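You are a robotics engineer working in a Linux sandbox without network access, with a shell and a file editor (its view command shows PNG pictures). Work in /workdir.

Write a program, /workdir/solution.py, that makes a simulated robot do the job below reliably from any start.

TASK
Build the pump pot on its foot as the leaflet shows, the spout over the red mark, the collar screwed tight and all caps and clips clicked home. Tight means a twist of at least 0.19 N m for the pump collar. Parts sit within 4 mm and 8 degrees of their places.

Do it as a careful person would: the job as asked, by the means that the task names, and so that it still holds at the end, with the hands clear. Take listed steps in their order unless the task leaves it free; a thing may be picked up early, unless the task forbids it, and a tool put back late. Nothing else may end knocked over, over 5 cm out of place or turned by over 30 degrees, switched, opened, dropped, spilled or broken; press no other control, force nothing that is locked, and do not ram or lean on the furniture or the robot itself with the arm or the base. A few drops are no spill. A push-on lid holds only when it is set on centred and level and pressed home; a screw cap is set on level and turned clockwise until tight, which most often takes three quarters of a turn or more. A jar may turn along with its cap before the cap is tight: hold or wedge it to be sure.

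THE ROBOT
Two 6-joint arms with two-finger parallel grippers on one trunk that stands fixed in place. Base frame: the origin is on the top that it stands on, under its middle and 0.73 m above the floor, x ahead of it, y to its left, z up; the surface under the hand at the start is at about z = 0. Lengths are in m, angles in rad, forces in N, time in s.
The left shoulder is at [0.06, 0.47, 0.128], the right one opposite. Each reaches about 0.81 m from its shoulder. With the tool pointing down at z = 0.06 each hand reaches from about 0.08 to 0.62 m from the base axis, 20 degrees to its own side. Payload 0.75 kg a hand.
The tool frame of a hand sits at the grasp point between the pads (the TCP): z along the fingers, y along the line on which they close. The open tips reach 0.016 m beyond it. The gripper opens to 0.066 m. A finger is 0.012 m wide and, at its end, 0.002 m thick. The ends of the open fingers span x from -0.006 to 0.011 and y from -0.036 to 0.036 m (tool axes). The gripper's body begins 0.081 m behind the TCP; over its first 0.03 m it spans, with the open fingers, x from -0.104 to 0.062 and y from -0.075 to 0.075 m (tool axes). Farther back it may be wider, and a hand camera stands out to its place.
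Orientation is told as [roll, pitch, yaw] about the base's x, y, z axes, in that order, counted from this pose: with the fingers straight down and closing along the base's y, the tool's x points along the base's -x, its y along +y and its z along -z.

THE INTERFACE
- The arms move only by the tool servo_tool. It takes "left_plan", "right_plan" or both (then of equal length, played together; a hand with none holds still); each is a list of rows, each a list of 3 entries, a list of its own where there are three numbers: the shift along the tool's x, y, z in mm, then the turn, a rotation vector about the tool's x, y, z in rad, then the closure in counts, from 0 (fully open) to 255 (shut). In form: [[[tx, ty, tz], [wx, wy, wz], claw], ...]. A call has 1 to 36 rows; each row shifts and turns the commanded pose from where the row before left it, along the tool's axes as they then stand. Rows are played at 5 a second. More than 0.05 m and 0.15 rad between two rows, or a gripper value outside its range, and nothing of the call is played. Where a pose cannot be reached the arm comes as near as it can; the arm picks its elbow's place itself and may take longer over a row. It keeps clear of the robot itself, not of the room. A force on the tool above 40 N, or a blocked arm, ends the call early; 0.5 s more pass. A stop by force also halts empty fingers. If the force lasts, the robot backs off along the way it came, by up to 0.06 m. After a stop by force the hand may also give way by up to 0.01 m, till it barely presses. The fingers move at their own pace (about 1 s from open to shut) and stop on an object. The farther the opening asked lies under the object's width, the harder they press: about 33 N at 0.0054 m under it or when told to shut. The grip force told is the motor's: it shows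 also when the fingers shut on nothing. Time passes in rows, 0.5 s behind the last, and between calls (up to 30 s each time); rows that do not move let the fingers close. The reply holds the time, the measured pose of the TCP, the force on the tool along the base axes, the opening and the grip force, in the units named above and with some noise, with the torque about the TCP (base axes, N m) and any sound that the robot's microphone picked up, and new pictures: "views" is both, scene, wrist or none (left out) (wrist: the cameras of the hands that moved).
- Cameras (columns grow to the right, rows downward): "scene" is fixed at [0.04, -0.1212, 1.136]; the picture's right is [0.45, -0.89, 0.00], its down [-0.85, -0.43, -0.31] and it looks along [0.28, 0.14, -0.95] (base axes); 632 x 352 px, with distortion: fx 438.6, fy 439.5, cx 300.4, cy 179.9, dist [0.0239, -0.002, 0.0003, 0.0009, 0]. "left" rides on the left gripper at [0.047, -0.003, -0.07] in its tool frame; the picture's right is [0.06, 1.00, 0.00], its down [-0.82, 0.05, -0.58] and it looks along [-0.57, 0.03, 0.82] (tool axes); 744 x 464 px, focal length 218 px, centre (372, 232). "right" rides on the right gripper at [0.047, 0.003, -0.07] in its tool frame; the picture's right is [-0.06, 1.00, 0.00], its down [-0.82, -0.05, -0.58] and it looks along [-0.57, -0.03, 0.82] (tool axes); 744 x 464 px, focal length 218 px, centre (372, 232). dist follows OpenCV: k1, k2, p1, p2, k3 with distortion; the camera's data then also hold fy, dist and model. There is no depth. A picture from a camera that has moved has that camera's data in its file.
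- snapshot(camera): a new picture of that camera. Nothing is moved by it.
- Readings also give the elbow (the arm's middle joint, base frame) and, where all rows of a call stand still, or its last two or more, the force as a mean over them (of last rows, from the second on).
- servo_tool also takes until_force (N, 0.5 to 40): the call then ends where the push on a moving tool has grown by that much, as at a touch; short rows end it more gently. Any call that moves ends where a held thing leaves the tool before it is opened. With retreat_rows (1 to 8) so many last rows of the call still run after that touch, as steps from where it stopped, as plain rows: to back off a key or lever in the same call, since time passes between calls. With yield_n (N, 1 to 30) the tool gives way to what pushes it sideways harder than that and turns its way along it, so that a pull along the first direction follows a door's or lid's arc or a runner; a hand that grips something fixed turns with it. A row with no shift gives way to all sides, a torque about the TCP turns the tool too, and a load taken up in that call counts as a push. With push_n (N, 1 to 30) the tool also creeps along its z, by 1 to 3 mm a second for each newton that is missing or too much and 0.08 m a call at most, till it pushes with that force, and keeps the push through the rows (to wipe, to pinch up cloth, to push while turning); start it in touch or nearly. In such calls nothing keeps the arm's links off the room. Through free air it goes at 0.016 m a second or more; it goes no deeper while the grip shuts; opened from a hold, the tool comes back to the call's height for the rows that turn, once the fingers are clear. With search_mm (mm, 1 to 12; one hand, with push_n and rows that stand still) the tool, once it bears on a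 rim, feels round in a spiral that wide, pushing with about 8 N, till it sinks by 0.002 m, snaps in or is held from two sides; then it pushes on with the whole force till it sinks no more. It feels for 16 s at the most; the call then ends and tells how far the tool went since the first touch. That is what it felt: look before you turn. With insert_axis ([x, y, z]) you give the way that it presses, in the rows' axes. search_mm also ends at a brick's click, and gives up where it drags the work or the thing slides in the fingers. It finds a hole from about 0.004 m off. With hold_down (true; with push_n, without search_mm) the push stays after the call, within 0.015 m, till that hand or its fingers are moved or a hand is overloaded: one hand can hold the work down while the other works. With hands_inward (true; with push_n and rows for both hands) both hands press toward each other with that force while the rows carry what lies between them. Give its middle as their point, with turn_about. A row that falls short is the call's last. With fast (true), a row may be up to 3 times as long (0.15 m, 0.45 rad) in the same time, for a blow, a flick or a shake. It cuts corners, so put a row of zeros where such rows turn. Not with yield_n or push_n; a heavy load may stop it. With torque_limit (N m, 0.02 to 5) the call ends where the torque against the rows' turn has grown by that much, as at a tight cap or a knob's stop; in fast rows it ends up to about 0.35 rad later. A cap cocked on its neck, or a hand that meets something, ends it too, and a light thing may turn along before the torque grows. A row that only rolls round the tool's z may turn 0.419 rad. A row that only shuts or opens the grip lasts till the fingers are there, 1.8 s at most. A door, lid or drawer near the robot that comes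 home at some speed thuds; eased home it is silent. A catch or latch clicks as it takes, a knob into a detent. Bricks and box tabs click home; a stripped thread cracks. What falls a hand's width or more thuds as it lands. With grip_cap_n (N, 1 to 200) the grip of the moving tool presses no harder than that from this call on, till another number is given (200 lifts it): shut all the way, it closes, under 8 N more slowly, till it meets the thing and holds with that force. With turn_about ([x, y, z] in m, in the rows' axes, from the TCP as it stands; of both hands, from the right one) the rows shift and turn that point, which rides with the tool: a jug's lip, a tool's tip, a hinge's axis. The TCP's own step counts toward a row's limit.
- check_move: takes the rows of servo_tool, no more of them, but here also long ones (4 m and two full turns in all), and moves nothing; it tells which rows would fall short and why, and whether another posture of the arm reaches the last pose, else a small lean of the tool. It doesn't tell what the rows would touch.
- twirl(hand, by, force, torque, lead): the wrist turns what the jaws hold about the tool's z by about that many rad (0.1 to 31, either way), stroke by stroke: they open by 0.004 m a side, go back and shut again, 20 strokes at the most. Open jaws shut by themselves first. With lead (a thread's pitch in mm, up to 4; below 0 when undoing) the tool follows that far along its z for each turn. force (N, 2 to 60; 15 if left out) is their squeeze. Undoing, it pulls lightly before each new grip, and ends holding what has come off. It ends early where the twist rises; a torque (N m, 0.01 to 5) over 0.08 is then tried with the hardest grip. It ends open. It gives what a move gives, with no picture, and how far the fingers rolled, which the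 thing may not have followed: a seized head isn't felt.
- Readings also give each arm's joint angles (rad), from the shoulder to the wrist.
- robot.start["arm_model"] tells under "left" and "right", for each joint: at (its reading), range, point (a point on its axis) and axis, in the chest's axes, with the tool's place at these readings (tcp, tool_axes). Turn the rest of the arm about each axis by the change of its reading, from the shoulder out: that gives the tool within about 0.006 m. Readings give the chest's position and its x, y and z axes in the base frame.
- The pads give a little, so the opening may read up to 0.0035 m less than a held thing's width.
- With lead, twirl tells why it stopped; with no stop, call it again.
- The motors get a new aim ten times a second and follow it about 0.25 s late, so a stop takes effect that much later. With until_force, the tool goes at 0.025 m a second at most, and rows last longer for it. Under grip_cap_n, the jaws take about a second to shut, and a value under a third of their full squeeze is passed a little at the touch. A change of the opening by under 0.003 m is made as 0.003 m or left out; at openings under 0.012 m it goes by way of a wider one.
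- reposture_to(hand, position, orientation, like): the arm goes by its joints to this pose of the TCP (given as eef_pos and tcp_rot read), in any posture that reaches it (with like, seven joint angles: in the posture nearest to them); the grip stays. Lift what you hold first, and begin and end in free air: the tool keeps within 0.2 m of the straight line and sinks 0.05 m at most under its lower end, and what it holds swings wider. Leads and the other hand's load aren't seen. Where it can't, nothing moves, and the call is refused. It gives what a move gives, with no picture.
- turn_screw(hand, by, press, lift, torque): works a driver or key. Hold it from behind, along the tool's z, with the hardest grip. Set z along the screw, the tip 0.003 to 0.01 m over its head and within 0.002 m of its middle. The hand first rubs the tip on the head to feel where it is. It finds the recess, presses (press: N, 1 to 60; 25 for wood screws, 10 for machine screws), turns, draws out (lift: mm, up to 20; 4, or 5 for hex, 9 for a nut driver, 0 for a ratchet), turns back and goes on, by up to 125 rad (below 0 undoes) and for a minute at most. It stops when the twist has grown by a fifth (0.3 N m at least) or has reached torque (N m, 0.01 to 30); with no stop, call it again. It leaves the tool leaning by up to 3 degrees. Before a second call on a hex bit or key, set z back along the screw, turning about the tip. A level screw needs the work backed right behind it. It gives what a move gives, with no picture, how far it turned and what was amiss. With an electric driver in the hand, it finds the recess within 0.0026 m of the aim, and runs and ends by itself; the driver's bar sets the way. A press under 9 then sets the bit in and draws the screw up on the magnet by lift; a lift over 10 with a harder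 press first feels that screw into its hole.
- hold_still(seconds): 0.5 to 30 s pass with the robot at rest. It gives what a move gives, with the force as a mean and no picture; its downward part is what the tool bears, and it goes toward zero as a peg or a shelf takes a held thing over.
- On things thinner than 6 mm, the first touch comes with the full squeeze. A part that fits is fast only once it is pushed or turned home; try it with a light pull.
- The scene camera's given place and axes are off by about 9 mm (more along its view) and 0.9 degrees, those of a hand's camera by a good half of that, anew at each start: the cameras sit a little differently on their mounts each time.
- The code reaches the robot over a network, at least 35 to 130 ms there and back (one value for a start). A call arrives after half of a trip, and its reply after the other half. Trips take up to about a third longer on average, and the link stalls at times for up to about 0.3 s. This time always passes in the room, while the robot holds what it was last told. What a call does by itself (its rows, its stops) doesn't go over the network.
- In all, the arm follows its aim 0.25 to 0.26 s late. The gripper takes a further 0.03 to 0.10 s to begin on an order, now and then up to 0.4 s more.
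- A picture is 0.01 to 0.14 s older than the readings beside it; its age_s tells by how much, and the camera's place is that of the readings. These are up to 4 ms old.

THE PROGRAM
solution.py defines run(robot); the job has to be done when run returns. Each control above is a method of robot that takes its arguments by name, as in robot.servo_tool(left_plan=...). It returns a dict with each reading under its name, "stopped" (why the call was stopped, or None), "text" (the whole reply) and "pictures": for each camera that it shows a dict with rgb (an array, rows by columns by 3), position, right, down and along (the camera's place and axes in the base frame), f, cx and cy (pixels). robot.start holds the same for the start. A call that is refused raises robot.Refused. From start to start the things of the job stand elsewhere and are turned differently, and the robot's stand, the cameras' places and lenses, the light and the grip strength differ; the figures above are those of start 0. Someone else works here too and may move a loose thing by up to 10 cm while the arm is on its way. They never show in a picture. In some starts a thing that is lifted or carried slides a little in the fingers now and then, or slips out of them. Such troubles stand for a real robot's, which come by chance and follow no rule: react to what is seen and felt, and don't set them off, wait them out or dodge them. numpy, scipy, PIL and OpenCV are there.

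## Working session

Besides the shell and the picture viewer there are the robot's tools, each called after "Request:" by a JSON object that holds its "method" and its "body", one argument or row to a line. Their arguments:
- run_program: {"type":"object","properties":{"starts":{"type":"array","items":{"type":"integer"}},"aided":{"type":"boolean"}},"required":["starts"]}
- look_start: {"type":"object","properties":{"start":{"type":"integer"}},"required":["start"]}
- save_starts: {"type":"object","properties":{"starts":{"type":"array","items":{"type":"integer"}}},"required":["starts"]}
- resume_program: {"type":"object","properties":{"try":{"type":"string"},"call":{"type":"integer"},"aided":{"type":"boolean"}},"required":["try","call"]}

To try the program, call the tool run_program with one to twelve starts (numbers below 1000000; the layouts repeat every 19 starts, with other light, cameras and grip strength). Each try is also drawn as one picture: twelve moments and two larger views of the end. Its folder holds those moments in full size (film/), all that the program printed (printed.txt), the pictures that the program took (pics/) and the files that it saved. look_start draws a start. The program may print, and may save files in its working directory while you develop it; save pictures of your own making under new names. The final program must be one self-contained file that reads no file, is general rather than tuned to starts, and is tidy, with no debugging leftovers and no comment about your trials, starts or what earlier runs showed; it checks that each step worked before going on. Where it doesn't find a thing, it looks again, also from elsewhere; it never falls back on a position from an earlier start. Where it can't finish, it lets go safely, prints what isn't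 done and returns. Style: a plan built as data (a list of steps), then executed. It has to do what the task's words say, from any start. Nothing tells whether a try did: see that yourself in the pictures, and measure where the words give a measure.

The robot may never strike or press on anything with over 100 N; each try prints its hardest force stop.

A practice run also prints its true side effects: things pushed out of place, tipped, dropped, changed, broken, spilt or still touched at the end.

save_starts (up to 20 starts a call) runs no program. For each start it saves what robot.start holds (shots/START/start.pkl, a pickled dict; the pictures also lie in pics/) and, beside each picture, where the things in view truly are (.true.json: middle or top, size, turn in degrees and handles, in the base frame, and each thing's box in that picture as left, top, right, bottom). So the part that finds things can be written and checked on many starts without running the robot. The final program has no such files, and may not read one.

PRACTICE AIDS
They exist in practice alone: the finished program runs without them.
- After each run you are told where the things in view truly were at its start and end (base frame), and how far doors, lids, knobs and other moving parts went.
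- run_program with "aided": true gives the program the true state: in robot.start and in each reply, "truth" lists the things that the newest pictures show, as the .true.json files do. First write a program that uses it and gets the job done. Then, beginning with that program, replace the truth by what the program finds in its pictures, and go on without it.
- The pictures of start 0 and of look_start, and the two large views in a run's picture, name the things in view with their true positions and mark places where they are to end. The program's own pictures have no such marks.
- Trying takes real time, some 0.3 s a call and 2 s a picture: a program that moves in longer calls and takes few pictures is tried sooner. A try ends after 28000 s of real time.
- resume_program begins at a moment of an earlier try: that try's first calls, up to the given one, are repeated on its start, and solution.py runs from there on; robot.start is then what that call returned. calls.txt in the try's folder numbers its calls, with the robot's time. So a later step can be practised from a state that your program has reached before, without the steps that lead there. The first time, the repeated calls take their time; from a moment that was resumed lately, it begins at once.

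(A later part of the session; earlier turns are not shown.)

```bash
cd /workdir; awk '/===== 9 /,0' runs/040_start81/log.txt | grep -v 'settle\|jaws\|  at \|review\|hand m' | awk '/fit check_home/{k=$1; if(k==p) next; p=k} {print}' | cut -c1-200 | head -120
```

```text
[510 679] ===== 9 fit neck seal
[510 679] next_move neck seal left w3 cost 1.7 pitch 15 stop None
[514 688] fit approach neck seal  m0.72 c0.96 n350 moved [-0.4 -0.1 -0. ]° [ 0.4 -0.4  0.6]mm mid [149.7  64.2   4.6] tilt 0.4 true [149.  64.   4.] 0 -104.0
[520 693] fit approach neck seal  m0.71 c0.95 n376 moved [-0.   0.1 -0.1]° [-0.   0.4  0.1]mm mid [149.7  64.6   4.8] tilt 0.4 true [149.  64.   4.] 0 -104.0
[534 711] fit sight glass liner  m0.71 c0.79 n329 moved [-0. -0.  0.]° [ 1.6  0.2 -0.1]mm mid [317.   25.6 104.8] tilt 0.0 true [316.  25. 105.] 0 63.0
[544 721] lower 4 [-0.5  1.4  2.2] F [-0.3  0.8 -2.2]
[549 726] fit check_home neck seal  m0.54 c0.80 n204 moved [ 0.7 -0.3  0. ]° [ 0.8 -0.7  0.4]mm mid [317.8  24.9 155.4] tilt 0.8 true [316.  25. 167.] 14 -118.0
[552 733] fit check_home neck seal  m0.51 c0.44 n392 moved [ 0.6 -0.5  0. ]° [ 0.8 -0.7  0.4]mm mid [317.8  24.9 155.4] tilt 0.8 true [316.  25. 167.] 14 -118.0
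[555 742] fit check_home neck seal  m0.50 c0.35 n571 moved [-0.2 -0.6  0. ]° [ 0.7 -0.9  0.2]mm mid [317.7  24.7 155.2] tilt 0.7 true [316.  25. 167.] 14 -118.0
[555 742] !! fit neck seal: the neck seal does not sit in its place
[559 754] next_move neck seal left w3 cost 2.2 pitch 15 stop None
[563 760] fit approach neck seal  m0.85 c0.95 n309 moved [ 0.  -0.   0.1]° [-0.5  0.6  0.4]mm mid [316.4  26.6 168.3] tilt 13.8 true [316.  25. 167.] 14 -118.0
[567 764] fit approach neck seal  m0.84 c0.95 n333 moved [-0.   0.1 -1.4]° [ 0.2 -0.1  0. ]mm mid [316.6  26.6 168.4] tilt 13.9 true [316.  25. 167.] 14 -118.0
[584 782] fit sight glass liner  m0.70 c0.77 n284 moved [-0.2  0.2  0. ]° [-0.5 -0.5 -0.1]mm mid [316.5  25.1 104.8] tilt 0.3 true [316.  24. 105.] 0 63.0
[593 790] lower 4 [ 0.1 -0.7  1. ] F [  4.2 -10.9   3.8]
[598 796] fit check_home neck seal  m0.50 c0.80 n187 moved [-0.2  0.5 -0. ]° [ 1.7 -0.9 -0.1]mm mid [317.9  24.  154.9] tilt 0.6 true [315.  24. 167.] 15 -130.0
[601 803] fit check_home neck seal  m0.48 c0.48 n390 moved [-0.4  0.4  0. ]° [ 0.4 -0.7 -0.2]mm mid [316.7  24.2 154.8] tilt 0.5 true [315.  24. 167.] 15 -130.0
[604 809] fit check_home neck seal  m0.48 c0.46 n561 moved [0.  0.4 0. ]° [ 0.3 -0.6 -0. ]mm mid [316.5  24.3 155. ] tilt 0.4 true [315.  24. 167.] 15 -130.0
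[604 809] !! fit neck seal: the neck seal does not sit in its place
[608 820] next_move neck seal left w3 cost 2.2 pitch 15 stop None
[612 826] fit approach neck seal  m0.79 c0.95 n290 moved [-0.2  0.1 -0.4]° [-0.1  0.3  0.3]mm mid [316.   24.7 168.2] tilt 14.5 true [315.  24. 167.] 15 -130.0
[616 830] fit approach neck seal  m0.75 c0.93 n319 moved [ 0.1 -0.   0.9]° [0.2 0.1 0. ]mm mid [316.2  24.7 168.3] tilt 14.6 true [315.  24. 167.] 15 -130.0
[631 847] fit sight glass liner  m0.71 c0.80 n291 moved [-0.1  0.1 -0. ]° [0.6 0.8 0.2]mm mid [316.8  25.6 105. ] tilt 0.1 true [316.  24. 105.] 0 68.0
[639 855] lower 4 [-0.2  0.8  2.3] F [ 3.9 -7.   0.2]
[644 860] fit check_home neck seal  m0.57 c0.81 n202 moved [ 0.5  0.1 -0. ]° [ 0.2 -1.   0.3]mm mid [316.9  24.6 155.3] tilt 0.5 true [315.  26. 168.] 19 -129.0
[647 867] fit check_home neck seal  m0.51 c0.62 n406 moved [ 0.1  0.2 -0. ]° [ 0.1 -0.9  0.7]mm mid [316.9  24.7 155.7] tilt 0.3 true [315.  26. 168.] 19 -129.0
[650 877] fit check_home neck seal  m0.48 c0.60 n569 moved [-0.1  0.4 -0. ]° [ 0.1 -1.1  0.6]mm mid [316.8  24.5 155.6] tilt 0.4 true [315.  26. 168.] 19 -129.0
[650 877] !! fit neck seal: the neck seal does not sit in its place
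[652 884] next_move neck seal left w3 cost 2.0 pitch 15 stop None
[656 892] fit approach neck seal  m0.85 c0.92 n298 moved [ 0.2  0.2 -1.1]° [0.2 0.3 0.5]mm mid [316.3  26.6 169.2] tilt 18.5 true [315.  26. 168.] 19 -129.0
[661 897] fit approach neck seal  m0.83 c0.94 n334 moved [-0.  -0.   0.4]° [ 0.  -0.   0.1]mm mid [316.3  26.5 169.3] tilt 18.5 true [315.  26. 168.] 19 -129.0
[674 913] fit sight glass liner  m0.72 c0.80 n301 moved [-0.1  0.1  0. ]° [1.1 0.  1.1]mm mid [317.8  25.6 106. ] tilt 0.1 true [316.  25. 105.] 0 66.0
[681 919] lower 4 [ 0.4 -1.2  1.6] F [  7.  -11.3   4.6]
[686 926] fit check_home neck seal  m0.85 c0.84 n216 moved [-0.2  0.2  0. ]° [-0.6  0.1  0.7]mm mid [317.1  25.6 155.7] tilt 0.3 true [316.  24. 154.] 0 -113.0
[686 926] == checkpoint 9 TRUE [316.  24. 154.]
[686 926] ===== 10 fit shoulder
[686 926] next_move shoulder right w56 cost 2.1 pitch 30 stop None
[692 938] fit approach shoulder  m0.64 c0.86 n594 moved [-0.1 -0.1 -0.2]° [0.6 0.4 0.5]mm mid [ 242.6 -196.8   41.6] tilt 0.1 true [ 242. -197.   41.] 0 -89.0
[696 942] fit approach shoulder  m0.62 c0.86 n682 moved [-0.2  0.2  0.1]° [ 0.3 -0.1  0.2]mm mid [ 242.8 -196.9   41.8] tilt 0.3 true [ 242. -197.   41.] 0 -89.0
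[710 963] fit sight steel jacket  m0.00 c0.00 n0 moved [0. 0. 0.]° [-0.  0.  0.]mm mid [318.7  26.1  85. ] tilt 0.0 true [316.  25.  85.] 0 78.0
[717 971] fit sight steel jacket  m0.00 c0.00 n0 moved [0. 0. 0.]° [-0.  0.  0.]mm mid [318.7  26.1  85. ] tilt 0.0 true [316.  25.  85.] 0 78.0
[734 986] lower 4 [-0.7  2.   0.9] F [ 2.4  4.4 13.5]
[741 992]   >> heard: snap
[741 992] lower 32 [-1.2 -0.2 -0.5] F [ 2.3  4.3 23.7]
[745 996] == checkpoint 10 TRUE [316.  25. 181.]
[745 996] ===== 11 fit riser tube
[745 996] next_move riser tube left w47 cost 2.5 pitch 45 stop None
[751 1010] fit approach riser tube  m0.80 c0.79 n203 moved [ 0.2 -0.1 -0.1]° [0.3 0.6 0.7]mm mid [ 118.7 -216.4   15.1] tilt 80.2 true [ 118. -217.   15.] 81 143.0
[755 1014] fit approach riser tube  m0.80 c0.92 n178 moved [ 0.  -0.  -0.4]° [-0.   0.6  0.2]mm mid [ 118.7 -215.8   15.3] tilt 80.1 true [ 118. -217.   15.] 81 143.0
[771 1038] fit sight shoulder  m0.81 c0.91 n319 moved [ 0.1 -0.2  0.6]° [-1.5 -0.2  0.6]mm mid [317.2  25.9 182.7] tilt 0.2 true [316.  25. 181.] 0 -92.0
[779 1047] fit sight shoulder  m0.82 c0.91 n324 moved [-0.3 -0.1 -0.1]° [-1.5  0.   1.6]mm mid [317.3  26.1 183.7] tilt 0.3 true [316.  25. 181.] 0 -92.0
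[809 1074] lower 4 [ 0.4 -0.5  1.5] F [ 1.  -0.1  2.6]
[814 1079] fit check_home riser tube  m0.74 c0.75 n55 moved [ 0.5 -0.2  0. ]° [ 0.5 -1.8  1.8]mm mid [317.8  24.  120.3] tilt 0.6 true [319.  11. 127.] 15 26.0
[817 1089] fit check_home riser tube  m0.64 c0.86 n149 moved [-0.2 -0.1 -0. ]° [ 0.  -0.5  3.1]mm mid [317.3  25.4 121.6] tilt 0.2 true [319.  11. 127.] 15 26.0
[820 1097] fit check_home riser tube  m0.61 c0.88 n218 moved [-0.4  0.1  0. ]° [-0.3 -0.3  3.7]mm mid [316.9  25.5 122.2] tilt 0.4 true [319.  11. 127.] 15 26.0
[820 1097] !! fit riser tube: no finger gets at the riser tube
[833 1136] next_move riser tube left w47 cost 2.4 pitch 45 stop None
[839 1147] fit approach riser tube  m0.00 c0.00 n0 moved [-0.  0. -0.]° [0. 0. 0.]mm mid [319.1  23.3 127.5] tilt 3.7 true [319.  11. 127.] 15 26.0
[839 1147] !! fit riser tube: the riser tube is not where it was
[850 1172] next_move riser tube left w47 cost 2.6 pitch 45 stop None
[856 1186] fit approach riser tube  m0.00 c0.00 n0 moved [-0. -0. -0.]° [-0.  0.  0.]mm mid [318.6  24.7 127.7] tilt 3.9 true [319.  11. 127.] 15 26.0
[856 1186] !! fit riser tube: the riser tube is not where it was
[869 1214] next_move riser tube left w47 cost 2.5 pitch 45 stop None
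[875 1228] fit approach riser tube  m0.00 c0.00 n0 moved [ 0.  0. -0.]° [-0.  0.  0.]mm mid [319.2  23.  127.3] tilt 4.5 true [319.  11. 127.] 15 26.0
[875 1228] !! fit riser tube: the riser tube is not where it was
[886 1254] next_move riser tube left w47 cost 2.5 pitch 45 stop None
[890 1264] fit approach riser tube  m0.00 c0.00 n0 moved [-0.  0. -0.]° [-0.  0.  0.]mm mid [319.   21.8 127.8] tilt 4.5 true [319.  11. 127.] 15 26.0
[890 1264] !! fit riser tube: the riser tube is not where it was
[901 1286] find riser tube m0.16 c0.28 [398.6  90.9  13.5] tilt 81 [0.319, 0.011, 0.127]
[957 1376] find riser tube m0.25 c0.90 [ 601.1 -152.    13.5] tilt 81 [0.319, 0.011, 0.127]
[957 1376] !! fit riser tube: the riser tube is nowhere to be seen
[957 1376] !! GAVE UP 11 fit riser tube
```

```bash
cd /workdir; awk '/===== 11 /,0' runs/040_start81/log.txt | sed -n '1,75p' | grep -v 'review' | cut -c1-200; ls runs/040_start81/fits | awk -F_ '$1>=771 && $1<=820' | grep jpg | awk -F_ '{if($1!=p)print; p=$1}'; cat ms.py
```

```text
[745 996] ===== 11 fit riser tube
[745 996] next_move riser tube left w47 cost 2.5 pitch 45 stop None
[748 1002] jaws left 62.7
[751 1010] fit approach riser tube  m0.80 c0.79 n203 moved [ 0.2 -0.1 -0.1]° [0.3 0.6 0.7]mm mid [ 118.7 -216.4   15.1] tilt 80.2 true [ 118. -217.   15.] 81 143.0
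[754 1013] settle [ 0.9 -0.9  0.3] 0.1°
[755 1014] fit approach riser tube  m0.80 c0.92 n178 moved [ 0.  -0.  -0.4]° [-0.   0.6  0.2]mm mid [ 118.7 -215.8   15.3] tilt 80.1 true [ 118. -217.   15.] 81 143.0
[760 1018] settle [ 0.8 -0.3  0.1] 0.3°
[761 1020] jaws left 45.3
[766 1025] fit take riser tube hand m0.84 c0.91 n185 moved [ 0.5 -1.7  0.2]° [ 2.2  1.  -0.4]mm mid [ 114.4 -213.4   46.6] tilt 80.9 true [ 113. -215.   43.] 79 143.0
[766 1025] fit take riser tube hand m0.84 c0.91 n185 moved [ 0.6 -2.   0.4]° [ 2.2  1.1 -0.5]mm mid [ 114.3 -213.2   46.9] tilt 81.1 true [ 113. -215.   43.] 79 143.0
[771 1038] fit sight riser tube hand m0.88 c0.88 n184 moved [-0.5  0.5 -0.2]° [-0.  -0.   0.1]mm mid [314.1  25.1 310.8] tilt 1.7 true [314.  23. 309.] 2 30.0
[771 1038] fit sight riser tube hand m0.88 c0.88 n181 moved [-0.1  1.2 -0.1]° [-0.2 -0.1  0.4]mm mid [314.6  24.4 310.5] tilt 2.2 true [314.  23. 309.] 2 30.0
[771 1038] fit sight shoulder  m0.81 c0.91 n319 moved [ 0.1 -0.2  0.6]° [-1.5 -0.2  0.6]mm mid [317.2  25.9 182.7] tilt 0.2 true [316.  25. 181.] 0 -92.0
[776 1043] settle [-1.  -0.5  0.8] 0.3°
[779 1047] fit sight riser tube hand m0.86 c0.89 n184 moved [ 0.   0.1 -0. ]° [-0.  -0.   0.1]mm mid [315.7  23.7 252.5] tilt 0.2 true [315.  22. 251.] 1 31.0
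[779 1047] fit sight riser tube hand m0.86 c0.89 n182 moved [0.  0.3 0. ]° [-0.1 -0.   0.1]mm mid [315.8  23.5 252.4] tilt 0.4 true [315.  22. 251.] 1 31.0
[779 1047] fit sight shoulder  m0.82 c0.91 n324 moved [-0.3 -0.1 -0.1]° [-1.5  0.   1.6]mm mid [317.3  26.1 183.7] tilt 0.3 true [316.  25. 181.] 0 -92.0
[784 1052] settle [-1.2 -0.1  1.5] 0.2°
[785 1053]    at [-0.5 -2.6 69.5] 0.5° F [-0.2 -1.4  2.2] w45.3
[786 1054]    at [ 0.9 -1.9 66.6] 0.2° F [-0.5  0.8  2. ] w45.3
[787 1054]    at [-0.5 -0.3 63. ] 0.3° F [ 3.1 -5.9  3.3] w45.3
[788 1056]    at [-0.2  0.4 61.8] 0.3° F [ 3.8 -6.1  3.2] w45.3
[789 1056]    at [ 0.5 -0.4 61.1] 0.2° F [ 4.3 -6.5  3. ] w45.3
[790 1057]    at [-0.4  0.6 57.3] 0.3° F [ 5.5 -6.6  3.8] w45.3
[791 1058]    at [-0.1  0.3 54.7] 0.3° F [ 4.6 -5.2  3.1] w45.3
[792 1059]    at [ 0.   0.  52.3] 0.3° F [ 4.5 -4.8  3.4] w45.3
[793 1060]    at [ 0.1  0.1 49.3] 0.4° F [ 4.4 -5.4  3. ] w45.3
[794 1060]    at [ 0.2 -0.5 48.4] 0.4° F [ 4.7 -5.4  2.7] w45.3
[795 1061]    at [-0.4  0.5 47.3] 0.2° F [ 1.5 -0.8 -1. ] w45.3
[796 1062]    at [-2.1 -0.2 45.7] 0.3° F [ 3.1 -4.6  2.7] w45.3
[797 1063]    at [-2.1  1.1 39.6] 0.5° F [0.  0.1 1.8] w45.3
[798 1064]    at [-1.1  0.4 33.2] 0.5° F [ 0.5 -1.4  2.6] w45.3
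[799 1065]    at [ 0.2  0.2 27.8] 0.4° F [ 1.6 -2.1  3.4] w45.3
[800 1066]    at [ 0.8 -1.  25.3] 0.2° F [ 1.5 -1.6  2.4] w45.3
[801 1067]    at [ 0.9 -0.9 23.2] 0.2° F [ 1.8 -1.8  3. ] w45.3
[802 1068]    at [ 1.2 -1.2 20.7] 0.3° F [ 1.2 -0.9  3.7] w45.3
[803 1068]    at [ 0.7 -0.4 16.8] 0.2° F [ 0.8 -1.1  2.7] w45.3
[804 1069]    at [ 0.2 -1.1 16.1] 0.4° F [ 0.6 -1.5  2.4] w45.3
[805 1070]    at [ 0.3 -0.4 14.4] 0.1° F [ 1.  -0.2  2.8] w45.3
[806 1071]    at [ 0.8 -0.  11.7] 0.2° F [-0.2 -0.2  3. ] w45.3
[807 1072]    at [ 0.7 -0.5  8.6] 0.2° F [1.2 0.7 3. ] w45.3
[808 1073]    at [ 0.4 -0.5  4.9] 0.2° F [ 1.3 -1.2  2.7] w45.3
[809 1074]    at [ 0.4 -0.5  1.5] 0.2° F [ 1.  -0.1  2.6] w45.3
[809 1074] lower 4 [ 0.4 -0.5  1.5] F [ 1.  -0.1  2.6]
[811 1075] jaws left 53.1
[814 1079] fit check_home riser tube  m0.74 c0.75 n55 moved [ 0.5 -0.2  0. ]° [ 0.5 -1.8  1.8]mm mid [317.8  24.  120.3] tilt 0.6 true [319.  11. 127.] 15 26.0
[814 1079] fit check_home riser tube  m0.84 c0.78 n60 moved [-3.7 -0.6 -0. ]° [-0.3 -1.7 12.2]mm mid [317.   24.2 130.7] tilt 3.7 true [319.  11. 127.] 15 26.0
[814 1079] fit check_home riser tube  m0.84 c0.78 n60 moved [-3.4 -0.4  0. ]° [-0.6 -1.3  4.2]mm mid [316.7  24.5 130.7] tilt 3.4 true [319.  11. 127.] 15 26.0
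[814 1079] fit check_home riser tube  m0.84 c0.78 n59 moved [-3.1 -0.2  0. ]° [-0.7 -0.9 -3.7]mm mid [316.6  24.9 130.8] tilt 3.1 true [319.  11. 127.] 15 26.0
[814 1079] fit check_home riser tube  m0.69 c0.49 n102 moved [-12.7  -4.1   0. ]° [ 0.4 -0.6  5.4]mm mid [317.7  25.2 147.9] tilt 13.3 true [319.  11. 127.] 15 26.0
[814 1079] fit check_home riser tube  m0.53 c0.53 n89 moved [-2.8 -1.6 -0. ]° [0.5 0.2 5.2]mm mid [317.8  26.1 155.7] tilt 3.3 true [319.  11. 127.] 15 26.0
[814 1079] fit check_home riser tube  m0.68 c0.36 n144 moved [-4.6 -0.9 -0. ]° [-1.3  0.6 12.9]mm mid [316.   26.5 171.4] tilt 4.7 true [319.  11. 127.] 15 26.0
[814 1079] fit check_home riser tube  m0.69 c0.35 n153 moved [-2.5 -2.2  0. ]° [0.1 3.5 6.1]mm mid [317.4  29.4 172.6] tilt 3.3 true [319.  11. 127.] 15 26.0
[814 1079] fit check_home riser tube  m0.68 c0.36 n144 moved [-4.3 -1.  -0. ]° [-1.3  1.  -2.9]mm mid [316.   26.9 171.6] tilt 4.5 true [319.  11. 127.] 15 26.0
[814 1079] fit check_home riser tube  m0.71 c0.33 n158 moved [-1.3 -2.4 -0. ]° [ 0.3  5.5 -8.7]mm mid [317.6  31.4 173.8] tilt 2.8 true [319.  11. 127.] 15 26.0
[814 1079] fit check_home riser tube  m0.65 c0.35 n150 moved [-6.1  2.2 -0. ]° [ -2.3   0.2 -19. ]mm mid [315.   26.  171.5] tilt 6.5 true [319.  11. 127.] 15 26.0
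[814 1079] fit check_home riser tube  m0.38 c0.19 n171 moved [-9.4 -3.3  0. ]° [-0.3  2.2 -0.9]mm mid [317.   28.  197.6] tilt 10.0 true [319.  11. 127.] 15 26.0
[814 1079] fit check_home riser tube  m0.22 c0.40 n180 moved [-7.9  2.1 -0. ]° [-0.8  1.2 -2.8]mm mid [316.5  27.1 203.7] tilt 8.2 true [319.  11. 127.] 15 26.0
[814 1079] fit check_home riser tube  m0.18 c0.44 n265 moved [-1.  3. -0.]° [-0.6  1.4  3.1]mm mid [316.7  27.2 217.6] tilt 3.2 true [319.  11. 127.] 15 26.0
[814 1079] fit check_home riser tube  m0.19 c0.45 n272 moved [-1.2  6.1 -0. ]° [ 0.7  1.8 -1.6]mm mid [318.   27.6 220.9] tilt 6.2 true [319.  11. 127.] 15 26.0
[814 1079] fit check_home riser tube  m0.22 c0.45 n276 moved [-3.   5.2  0. ]° [ 1.1  2.8 -2.2]mm mid [318.4  28.7 228.3] tilt 6.0 true [319.  11. 127.] 15 26.0
[814 1079] fit check_home riser tube  m0.18 c0.44 n254 moved [-2.8  0.1  0. ]° [-0.2 -1.   3.8]mm mid [317.1  24.9 242.3] tilt 2.8 true [319.  11. 127.] 15 26.0
[814 1079] fit check_home riser tube  m0.14 c0.22 n287 moved [6.  6.8 0.7]° [-0.9 -0.6  2.3]mm mid [287.5  26.1 223.1] tilt 19.7 true [319.  11. 127.] 15 26.0
[814 1079] fit check_home riser tube  m0.16 c0.37 n279 moved [7.  0.4 0.7]° [ 1.5 -0.2 -2. ]mm mid [297.8   5.9 218.9] tilt 30.7 true [319.  11. 127.] 15 26.0
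[814 1079] fit check_home riser tube  m0.16 c0.38 n192 moved [1.7 2.  0.3]° [ 2.   0.6 -1.8]mm mid [318.4  -2.4 219.1] tilt 27.5 true [319.  11. 127.] 15 26.0
[814 1079] fit check_home riser tube  m0.18 c0.36 n240 moved [-1.1  1.5  0.2]° [-0.9  0.5 -7.6]mm mid [336.3   5.3 213.3] tilt 26.1 true [319.  11. 127.] 15 26.0
[814 1079] fit check_home riser tube  m0.29 c0.31 n300 moved [ 0.5  7.9 -0. ]° [-1.6 -1.5 -1.4]mm mid [344.6  23.6 219.5] tilt 33.7 true [319.  11. 127.] 15 26.0
[814 1079] fit check_home riser tube  m0.32 c0.22 n191 moved [ 6.7 -4.6 -0.2]° [ 1.8  2.3 -6.9]mm mid [340.1  48.1 213.9] tilt 17.9 true [319.  11. 127.] 15 26.0
[814 1079] fit check_home riser tube  m0.28 c0.44 n217 moved [-4.7  5.1 -0.6]° [ 0.8  1.4 -0.2]mm mid [318.9  56.2 220.6] tilt 31.0 true [319.  11. 127.] 15 26.0
[814 1079] fit check_home riser tube  m0.20 c0.31 n210 moved [-2.1 -0.9 -0.1]° [ 1.7  1.1 -2.7]mm mid [299.2  48.  218.2] tilt 27.9 true [319.  11. 127.] 15 26.0
[817 1089] fit check_home riser tube  m0.64 c0.86 n149 moved [-0.2 -0.1 -0. ]° [ 0.  -0.5  3.1]mm mid [317.3  25.4 121.6] tilt 0.2 true [319.  11. 127.] 15 26.0
[817 1089] fit check_home riser tube  m0.83 c0.85 n152 moved [-2.7 -1.7 -0. ]° [ 1.2 -2.3  9.5]mm mid [318.5  23.5 128. ] tilt 3.2 true [319.  11. 127.] 15 26.0
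[817 1089] fit check_home riser tube  m0.83 c0.85 n151 moved [-2.6 -1.8 -0. ]° [ 1.3 -2.2  1.5]mm mid [318.6  23.7 128. ] tilt 3.2 true [319.  11. 127.] 15 26.0
0771_315_risertube.jpg
0779_318_risertube.jpg
0814_321_risertube.jpg
0817_346_risertube.jpg
0820_371_risertube.jpg
import sys,glob,cv2,numpy as np
# ms.py RUN:pattern ... -> v/a.png  (first match of each)
fs=[]
for a in sys.argv[1:]:
    r,p=a.split(':');fs+=sorted(glob.glob('runs/%s/fits/*%s*.jpg'%(r,p)))[:1]
ims=[cv2.resize(cv2.imread(f),(300,300)) for f in fs[:30]];c=min(len(ims),5)
while len(ims)%c: ims.append(np.zeros_like(ims[0]))
cv2.imwrite('v/a.png',np.vstack([np.hstack(ims[i:i+c]) for i in range(0,len(ims),c)]));print(len(fs))
```

```bash
cd /workdir; ls runs | grep 037; cat runs/037_*/printed.txt | head -30; grep -h 'jaws\|take neck\|>>' runs/037_*/log.txt | head -50 | cut -c1-200
```

```text
037_start0
037_start1
037_start11
037_start13
037_start2
037_start3
037_start4
037_start5
037_start6
037_start7
037_start8
037_start9
TRIAL trouble 0.0015 the neck seal does not sit right in the hand [0.149, -0.073, 0.004] 0
TRIAL trouble 0.0025 the neck seal does not sit right in the hand [0.168, -0.096, 0.004] 0
TRIAL trouble 0.004 the neck seal does not sit right in the hand [0.359, -0.16, 0.004] 0
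TRIAL trouble 0.0025 the neck seal does not sit right in the hand [0.314, -0.427, 0.004] 0
TRIAL trouble 0.004 the neck seal does not sit right in the hand [0.463, -0.249, 0.004] 0
TRIAL trouble 0.0015 the neck seal has shifted in the hand [0.359, -0.026, 0.008] 8
TRIAL trouble 0.0025 the neck seal does not sit right in the hand [0.522, -0.315, 0.004] 0
TRIAL trouble 0.004 the neck seal does not sit right in the hand [0.149, 0.066, 0.004] 0
TRIAL trouble 0.0015 the neck seal does not sit right in the hand [0.319, -0.086, 0.004] 0
TRIAL trouble 0.0025 the neck seal does not sit right in the hand [0.132, -0.281, 0.004] 0
TRIAL trouble 0.004 the neck seal does not sit in its place [0.435, 0.213, 0.131] 34
TRIAL trouble 0.004 the neck seal does not sit right in the hand [0.437, 0.212, 0.131] 28
TRIAL trouble 0.0015 the neck seal does not sit right in the hand [0.126, 0.046, 0.004] 0
[63 120] jaws left 65.9
[78 136] jaws left 54.1
[83 141] fit take neck seal hand m0.15 c0.09 n415 moved [ 1.   0.3 -0.1]° [ 0.2 -0.6  0.4]mm mid [146.2 -75.5  45.6] tilt 1.0 true [148. -74.   4.] 0 -172.0
[83 141] fit take neck seal hand m0.20 c0.14 n416 moved [ 0.6 14.9 -0.3]° [-4.7 -0.1  1.7]mm mid [146.7 -80.   45.6] tilt 14.7 true [148. -74.   4.] 0 -172.0
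[83 141] fit take neck seal hand m0.19 c0.15 n439 moved [-1.   0.5 -0.2]° [4.9 0.5 5.9]mm mid [147.4 -73.7  39.7] tilt 34.1 true [148. -74.   4.] 0 -172.0
[83 141] fit take neck seal hand m0.18 c0.13 n446 moved [-0.3 -1.8  0. ]° [4.  0.  3.6]mm mid [146.9 -73.6  41.8] tilt 25.0 true [148. -74.   4.] 0 -172.0
[83 141] fit take neck seal hand m0.15 c0.10 n434 moved [ 0.2 -0.9 -0. ]° [-0.3  0.   2.8]mm mid [146.8 -77.2  43.5] tilt 12.6 true [148. -74.   4.] 0 -172.0
[83 141] fit take neck seal hand m0.20 c0.15 n417 moved [ 0.7 17.8 -0.4]° [-3.8 -0.1  0.9]mm mid [146.7 -78.9  46.2] tilt 17.5 true [148. -74.   4.] 0 -172.0
[83 141] fit take neck seal hand m0.21 c0.14 n414 moved [ 0.2  4.5 -0.2]° [-4.9  0.4  3.7]mm mid [147.2 -80.7  43.8] tilt 15.6 true [148. -74.   4.] 0 -172.0
[83 141] fit take neck seal hand m0.19 c0.14 n420 moved [ 1.3 -5.9 -0.6]° [-3.8 -0.1  1.5]mm mid [146.7 -79.   45.7] tilt 16.8 true [148. -74.   4.] 0 -172.0
[83 141] fit take neck seal hand m0.21 c0.13 n426 moved [ -0.1 -13.9   0. ]° [-5.1 -0.2 -1. ]mm mid [146.7 -79.5  48.4] tilt 20.1 true [148. -74.   4.] 0 -172.0
[83 141] fit take neck seal hand m0.18 c0.13 n437 moved [-0.8 -7.5  0.3]° [ 2.5  0.3 -2.5]mm mid [148.6 -72.9  47.9] tilt 34.2 true [148. -74.   4.] 0 -172.0
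[83 141] fit take neck seal hand m0.20 c0.12 n444 moved [ 0.6  9.5 -0.4]° [-2.5 -0.  -3.5]mm mid [147.7 -76.8  50. ] tilt 21.7 true [148. -74.   4.] 0 -172.0
[83 141] fit take neck seal hand m0.20 c0.15 n416 moved [ 1.2 14.4 -0.6]° [-5.7 -0.1  1.6]mm mid [147.  -81.   45.9] tilt 15.1 true [148. -74.   4.] 0 -172.0
[83 141] fit take neck seal hand m0.21 c0.14 n426 moved [ 0.7 16.5 -0.2]° [-3.5  0.1  1.1]mm mid [146.7 -78.7  46. ] tilt 17.8 true [148. -74.   4.] 0 -172.0
[83 141] fit take neck seal hand m0.20 c0.13 n448 moved [-1.9 11.4  0.8]° [-3.2  0.5 -4.4]mm mid [146.7 -77.1  51.5] tilt 21.5 true [148. -74.   4.] 0 -172.0
[83 141] fit take neck seal hand m0.14 c0.13 n427 moved [-1.3 -3.1  0.2]° [ 1.5 -0.2  0. ]mm mid [145.5 -74.   46.4] tilt 31.8 true [148. -74.   4.] 0 -172.0
[83 141] fit take neck seal hand m0.19 c0.18 n456 moved [-1.8 16.  -0.1]° [ 4.3  0.3 -1.7]mm mid [147.4 -73.9  40.2] tilt 18.7 true [148. -74.   4.] 0 -172.0
[83 141] fit take neck seal hand m0.18 c0.14 n449 moved [-0.7  7.7 -0. ]° [ 1.8  0.5 -1.7]mm mid [147.5 -75.9  40.6] tilt 15.5 true [148. -74.   4.] 0 -172.0
[83 141] fit take neck seal hand m0.16 c0.11 n428 moved [-0.4  1.4 -0. ]° [ 0.6  0.7 -1.8]mm mid [147.6 -76.2  40.8] tilt 10.4 true [148. -74.   4.] 0 -172.0
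[83 141] fit take neck seal hand m0.19 c0.13 n454 moved [ -1.3 -14.4   0. ]° [ 1.9  0.4 -2. ]mm mid [147.4 -75.5  40.9] tilt 14.7 true [148. -74.   4.] 0 -172.0
[83 141] fit take neck seal hand m0.16 c0.11 n427 moved [ -0.3 -21.8  -0. ]° [ 0.6  0.7 -2. ]mm mid [147.6 -76.2  41. ] tilt 10.7 true [148. -74.   4.] 0 -172.0
[83 141] fit take neck seal hand m0.20 c0.28 n397 moved [ 1.3 28.5 -1.8]° [ 1.  -0.2  2.2]mm mid [146.3 -67.9  40. ] tilt 51.2 true [148. -74.   4.] 0 -172.0
[83 141] fit take neck seal hand m0.20 c0.26 n391 moved [-0.5 13.5  0.6]° [-1.5  0.1  3.7]mm mid [147.1 -71.1  38.7] tilt 47.6 true [148. -74.   4.] 0 -172.0
[83 141] fit take neck seal hand m0.22 c0.27 n422 moved [ -2.6 -11.9   0.6]° [ 6.9 -0.2 -1.1]mm mid [152.2 -70.   39.8] tilt 36.8 true [148. -74.   4.] 0 -172.0
[83 141] fit take neck seal hand m0.19 c0.16 n404 moved [ -4.7 -11.9   0.5]° [ 2.  -0.3  5.4]mm mid [150.5 -76.8  34.1] tilt 26.8 true [148. -74.   4.] 0 -172.0
[83 141] fit take neck seal hand m0.16 c0.11 n415 moved [ 2.8 -4.7 -0.3]° [-2.1 -0.1 -2.1]mm mid [147.4 -77.9  41.6] tilt 6.3 true [148. -74.   4.] 0 -172.0
[83 141] fit take neck seal hand m0.16 c0.11 n434 moved [-1.8 -5.5  0.2]° [ 1.3  0.3 -6.5]mm mid [146.4 -73.5  45.2] tilt 7.5 true [148. -74.   4.] 0 -172.0
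[83 141] fit take neck seal hand m0.16 c0.12 n410 moved [  1.3 -11.8  -0.2]° [ 0.5 -0.6 -2.8]mm mid [143.  -75.9  42.8] tilt 23.9 true [148. -74.   4.] 0 -172.0
[83 141] fit take neck seal hand m0.20 c0.27 n423 moved [ 2.5 -3.6 -0.5]° [ 7.1  0.3 -2.7]mm mid [141.9 -68.   42. ] tilt 35.7 true [148. -74.   4.] 0 -172.0
[83 141] fit take neck seal hand m0.17 c0.14 n432 moved [ 1.4 11.5  0.2]° [ 2.6  0.  -3.4]mm mid [146.5 -78.5  36.1] tilt 23.3 true [148. -74.   4.] 0 -172.0
[83 141] fit take neck seal hand m0.17 c0.13 n439 moved [1.9 4.5 0.1]° [ 1.3  0.2 -4.2]mm mid [146.6 -78.4  36.7] tilt 18.8 true [148. -74.   4.] 0 -172.0
[83 141] fit take neck seal hand m0.19 c0.13 n451 moved [-1.3 -2.   0. ]° [ 1.7  0.3 -8.4]mm mid [147.5 -75.6  40.2] tilt 13.9 true [148. -74.   4.] 0 -172.0
[83 141] fit take neck seal hand m0.30 c0.56 n396 moved [-1.7 21.5  0.8]° [ 4.6 -0.   7.7]mm mid [147.3 -67.2  24.5] tilt 21.3 true [148. -74.   4.] 0 -172.0
[83 141] fit take neck seal hand m0.30 c0.57 n391 moved [-1.3  9.9  0.6]° [ 4.5 -0.   7.9]mm mid [147.2 -67.4  24.3] tilt 21.1 true [148. -74.   4.] 0 -172.0
[83 141] fit take neck seal hand m0.30 c0.56 n396 moved [-1.9 -1.   1. ]° [ 4.6 -0.1  7.4]mm mid [147.3 -67.   24.7] tilt 21.7 true [148. -74.   4.] 0 -172.0
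[83 141] fit take neck seal hand m0.32 c0.53 n404 moved [-2.  -8.4  1.2]° [ 4.9 -0.2  7.1]mm mid [147.3 -65.6  25.5] tilt 25.8 true [148. -74.   4.] 0 -172.0
[83 141] fit take neck seal hand m0.26 c0.33 n391 moved [ 2.1  6.4 -0.7]° [ 4.6 -0.2 -2.6]mm mid [155.2 -68.3  35.5] tilt 32.0 true [148. -74.   4.] 0 -172.0
[83 141] fit take neck seal hand m0.31 c0.49 n416 moved [ 1.2 22.1 -1. ]° [ 5.1 -0.2  1.5]mm mid [151.9 -65.   31. ] tilt 29.0 true [148. -74.   4.] 0 -172.0
[83 141] fit take neck seal hand m0.31 c0.57 n393 moved [ 2.2 21.3 -1.1]° [ 4.5 -1.   8.3]mm mid [147.1 -67.5  23.9] tilt 21.5 true [148. -74.   4.] 0 -172.0
[83 141] fit take neck seal hand m0.33 c0.59 n381 moved [ 0.7 17.1 -0.2]° [ 3.8  0.  11.1]mm mid [144.8 -70.   21.2] tilt 18.4 true [148. -74.   4.] 0 -172.0
[83 141] fit take neck seal hand m0.29 c0.48 n423 moved [-0.3 24.2  0.7]° [6.2 0.7 0.5]mm mid [142.3 -63.2  32.5] tilt 31.3 true [148. -74.   4.] 0 -172.0
[83 141] fit take neck seal hand m0.25 c0.31 n399 moved [-2.9 20.3  2.2]° [1.6 0.6 0.2]mm mid [139.6 -68.5  35. ] tilt 37.0 true [148. -74.   4.] 0 -172.0
[96 154] jaws left 62.1
[63 119] jaws left 65.9
[80 136] jaws left 53.3
[85 140] fit take neck seal hand m0.11 c0.11 n463 moved [-0.8 -0.2  0.1]° [-0.   0.7 -0.2]mm mid [170.8 -95.   44.6] tilt 1.2 true [166. -95.   4.] 0 -67.0
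[85 140] fit take neck seal hand m0.13 c0.12 n475 moved [-2.9 -7.9  0.4]° [0.4 0.8 0. ]mm mid [171.  -94.9  44.2] tilt 8.1 true [166. -95.   4.] 0 -67.0
[85 140] fit take neck seal hand m0.12 c0.12 n499 moved [-1.5  2.5 -0.2]° [1.2 1.  0. ]mm mid [171.1 -94.9  44. ] tilt 31.4 true [166. -95.   4.] 0 -67.0
[85 140] fit take neck seal hand m0.12 c0.12 n500 moved [-2.  -8.3 -0.3]° [1.1 0.9 0. ]mm mid [171.1 -95.   44. ] tilt 30.8 true [166. -95.   4.] 0 -67.0
```

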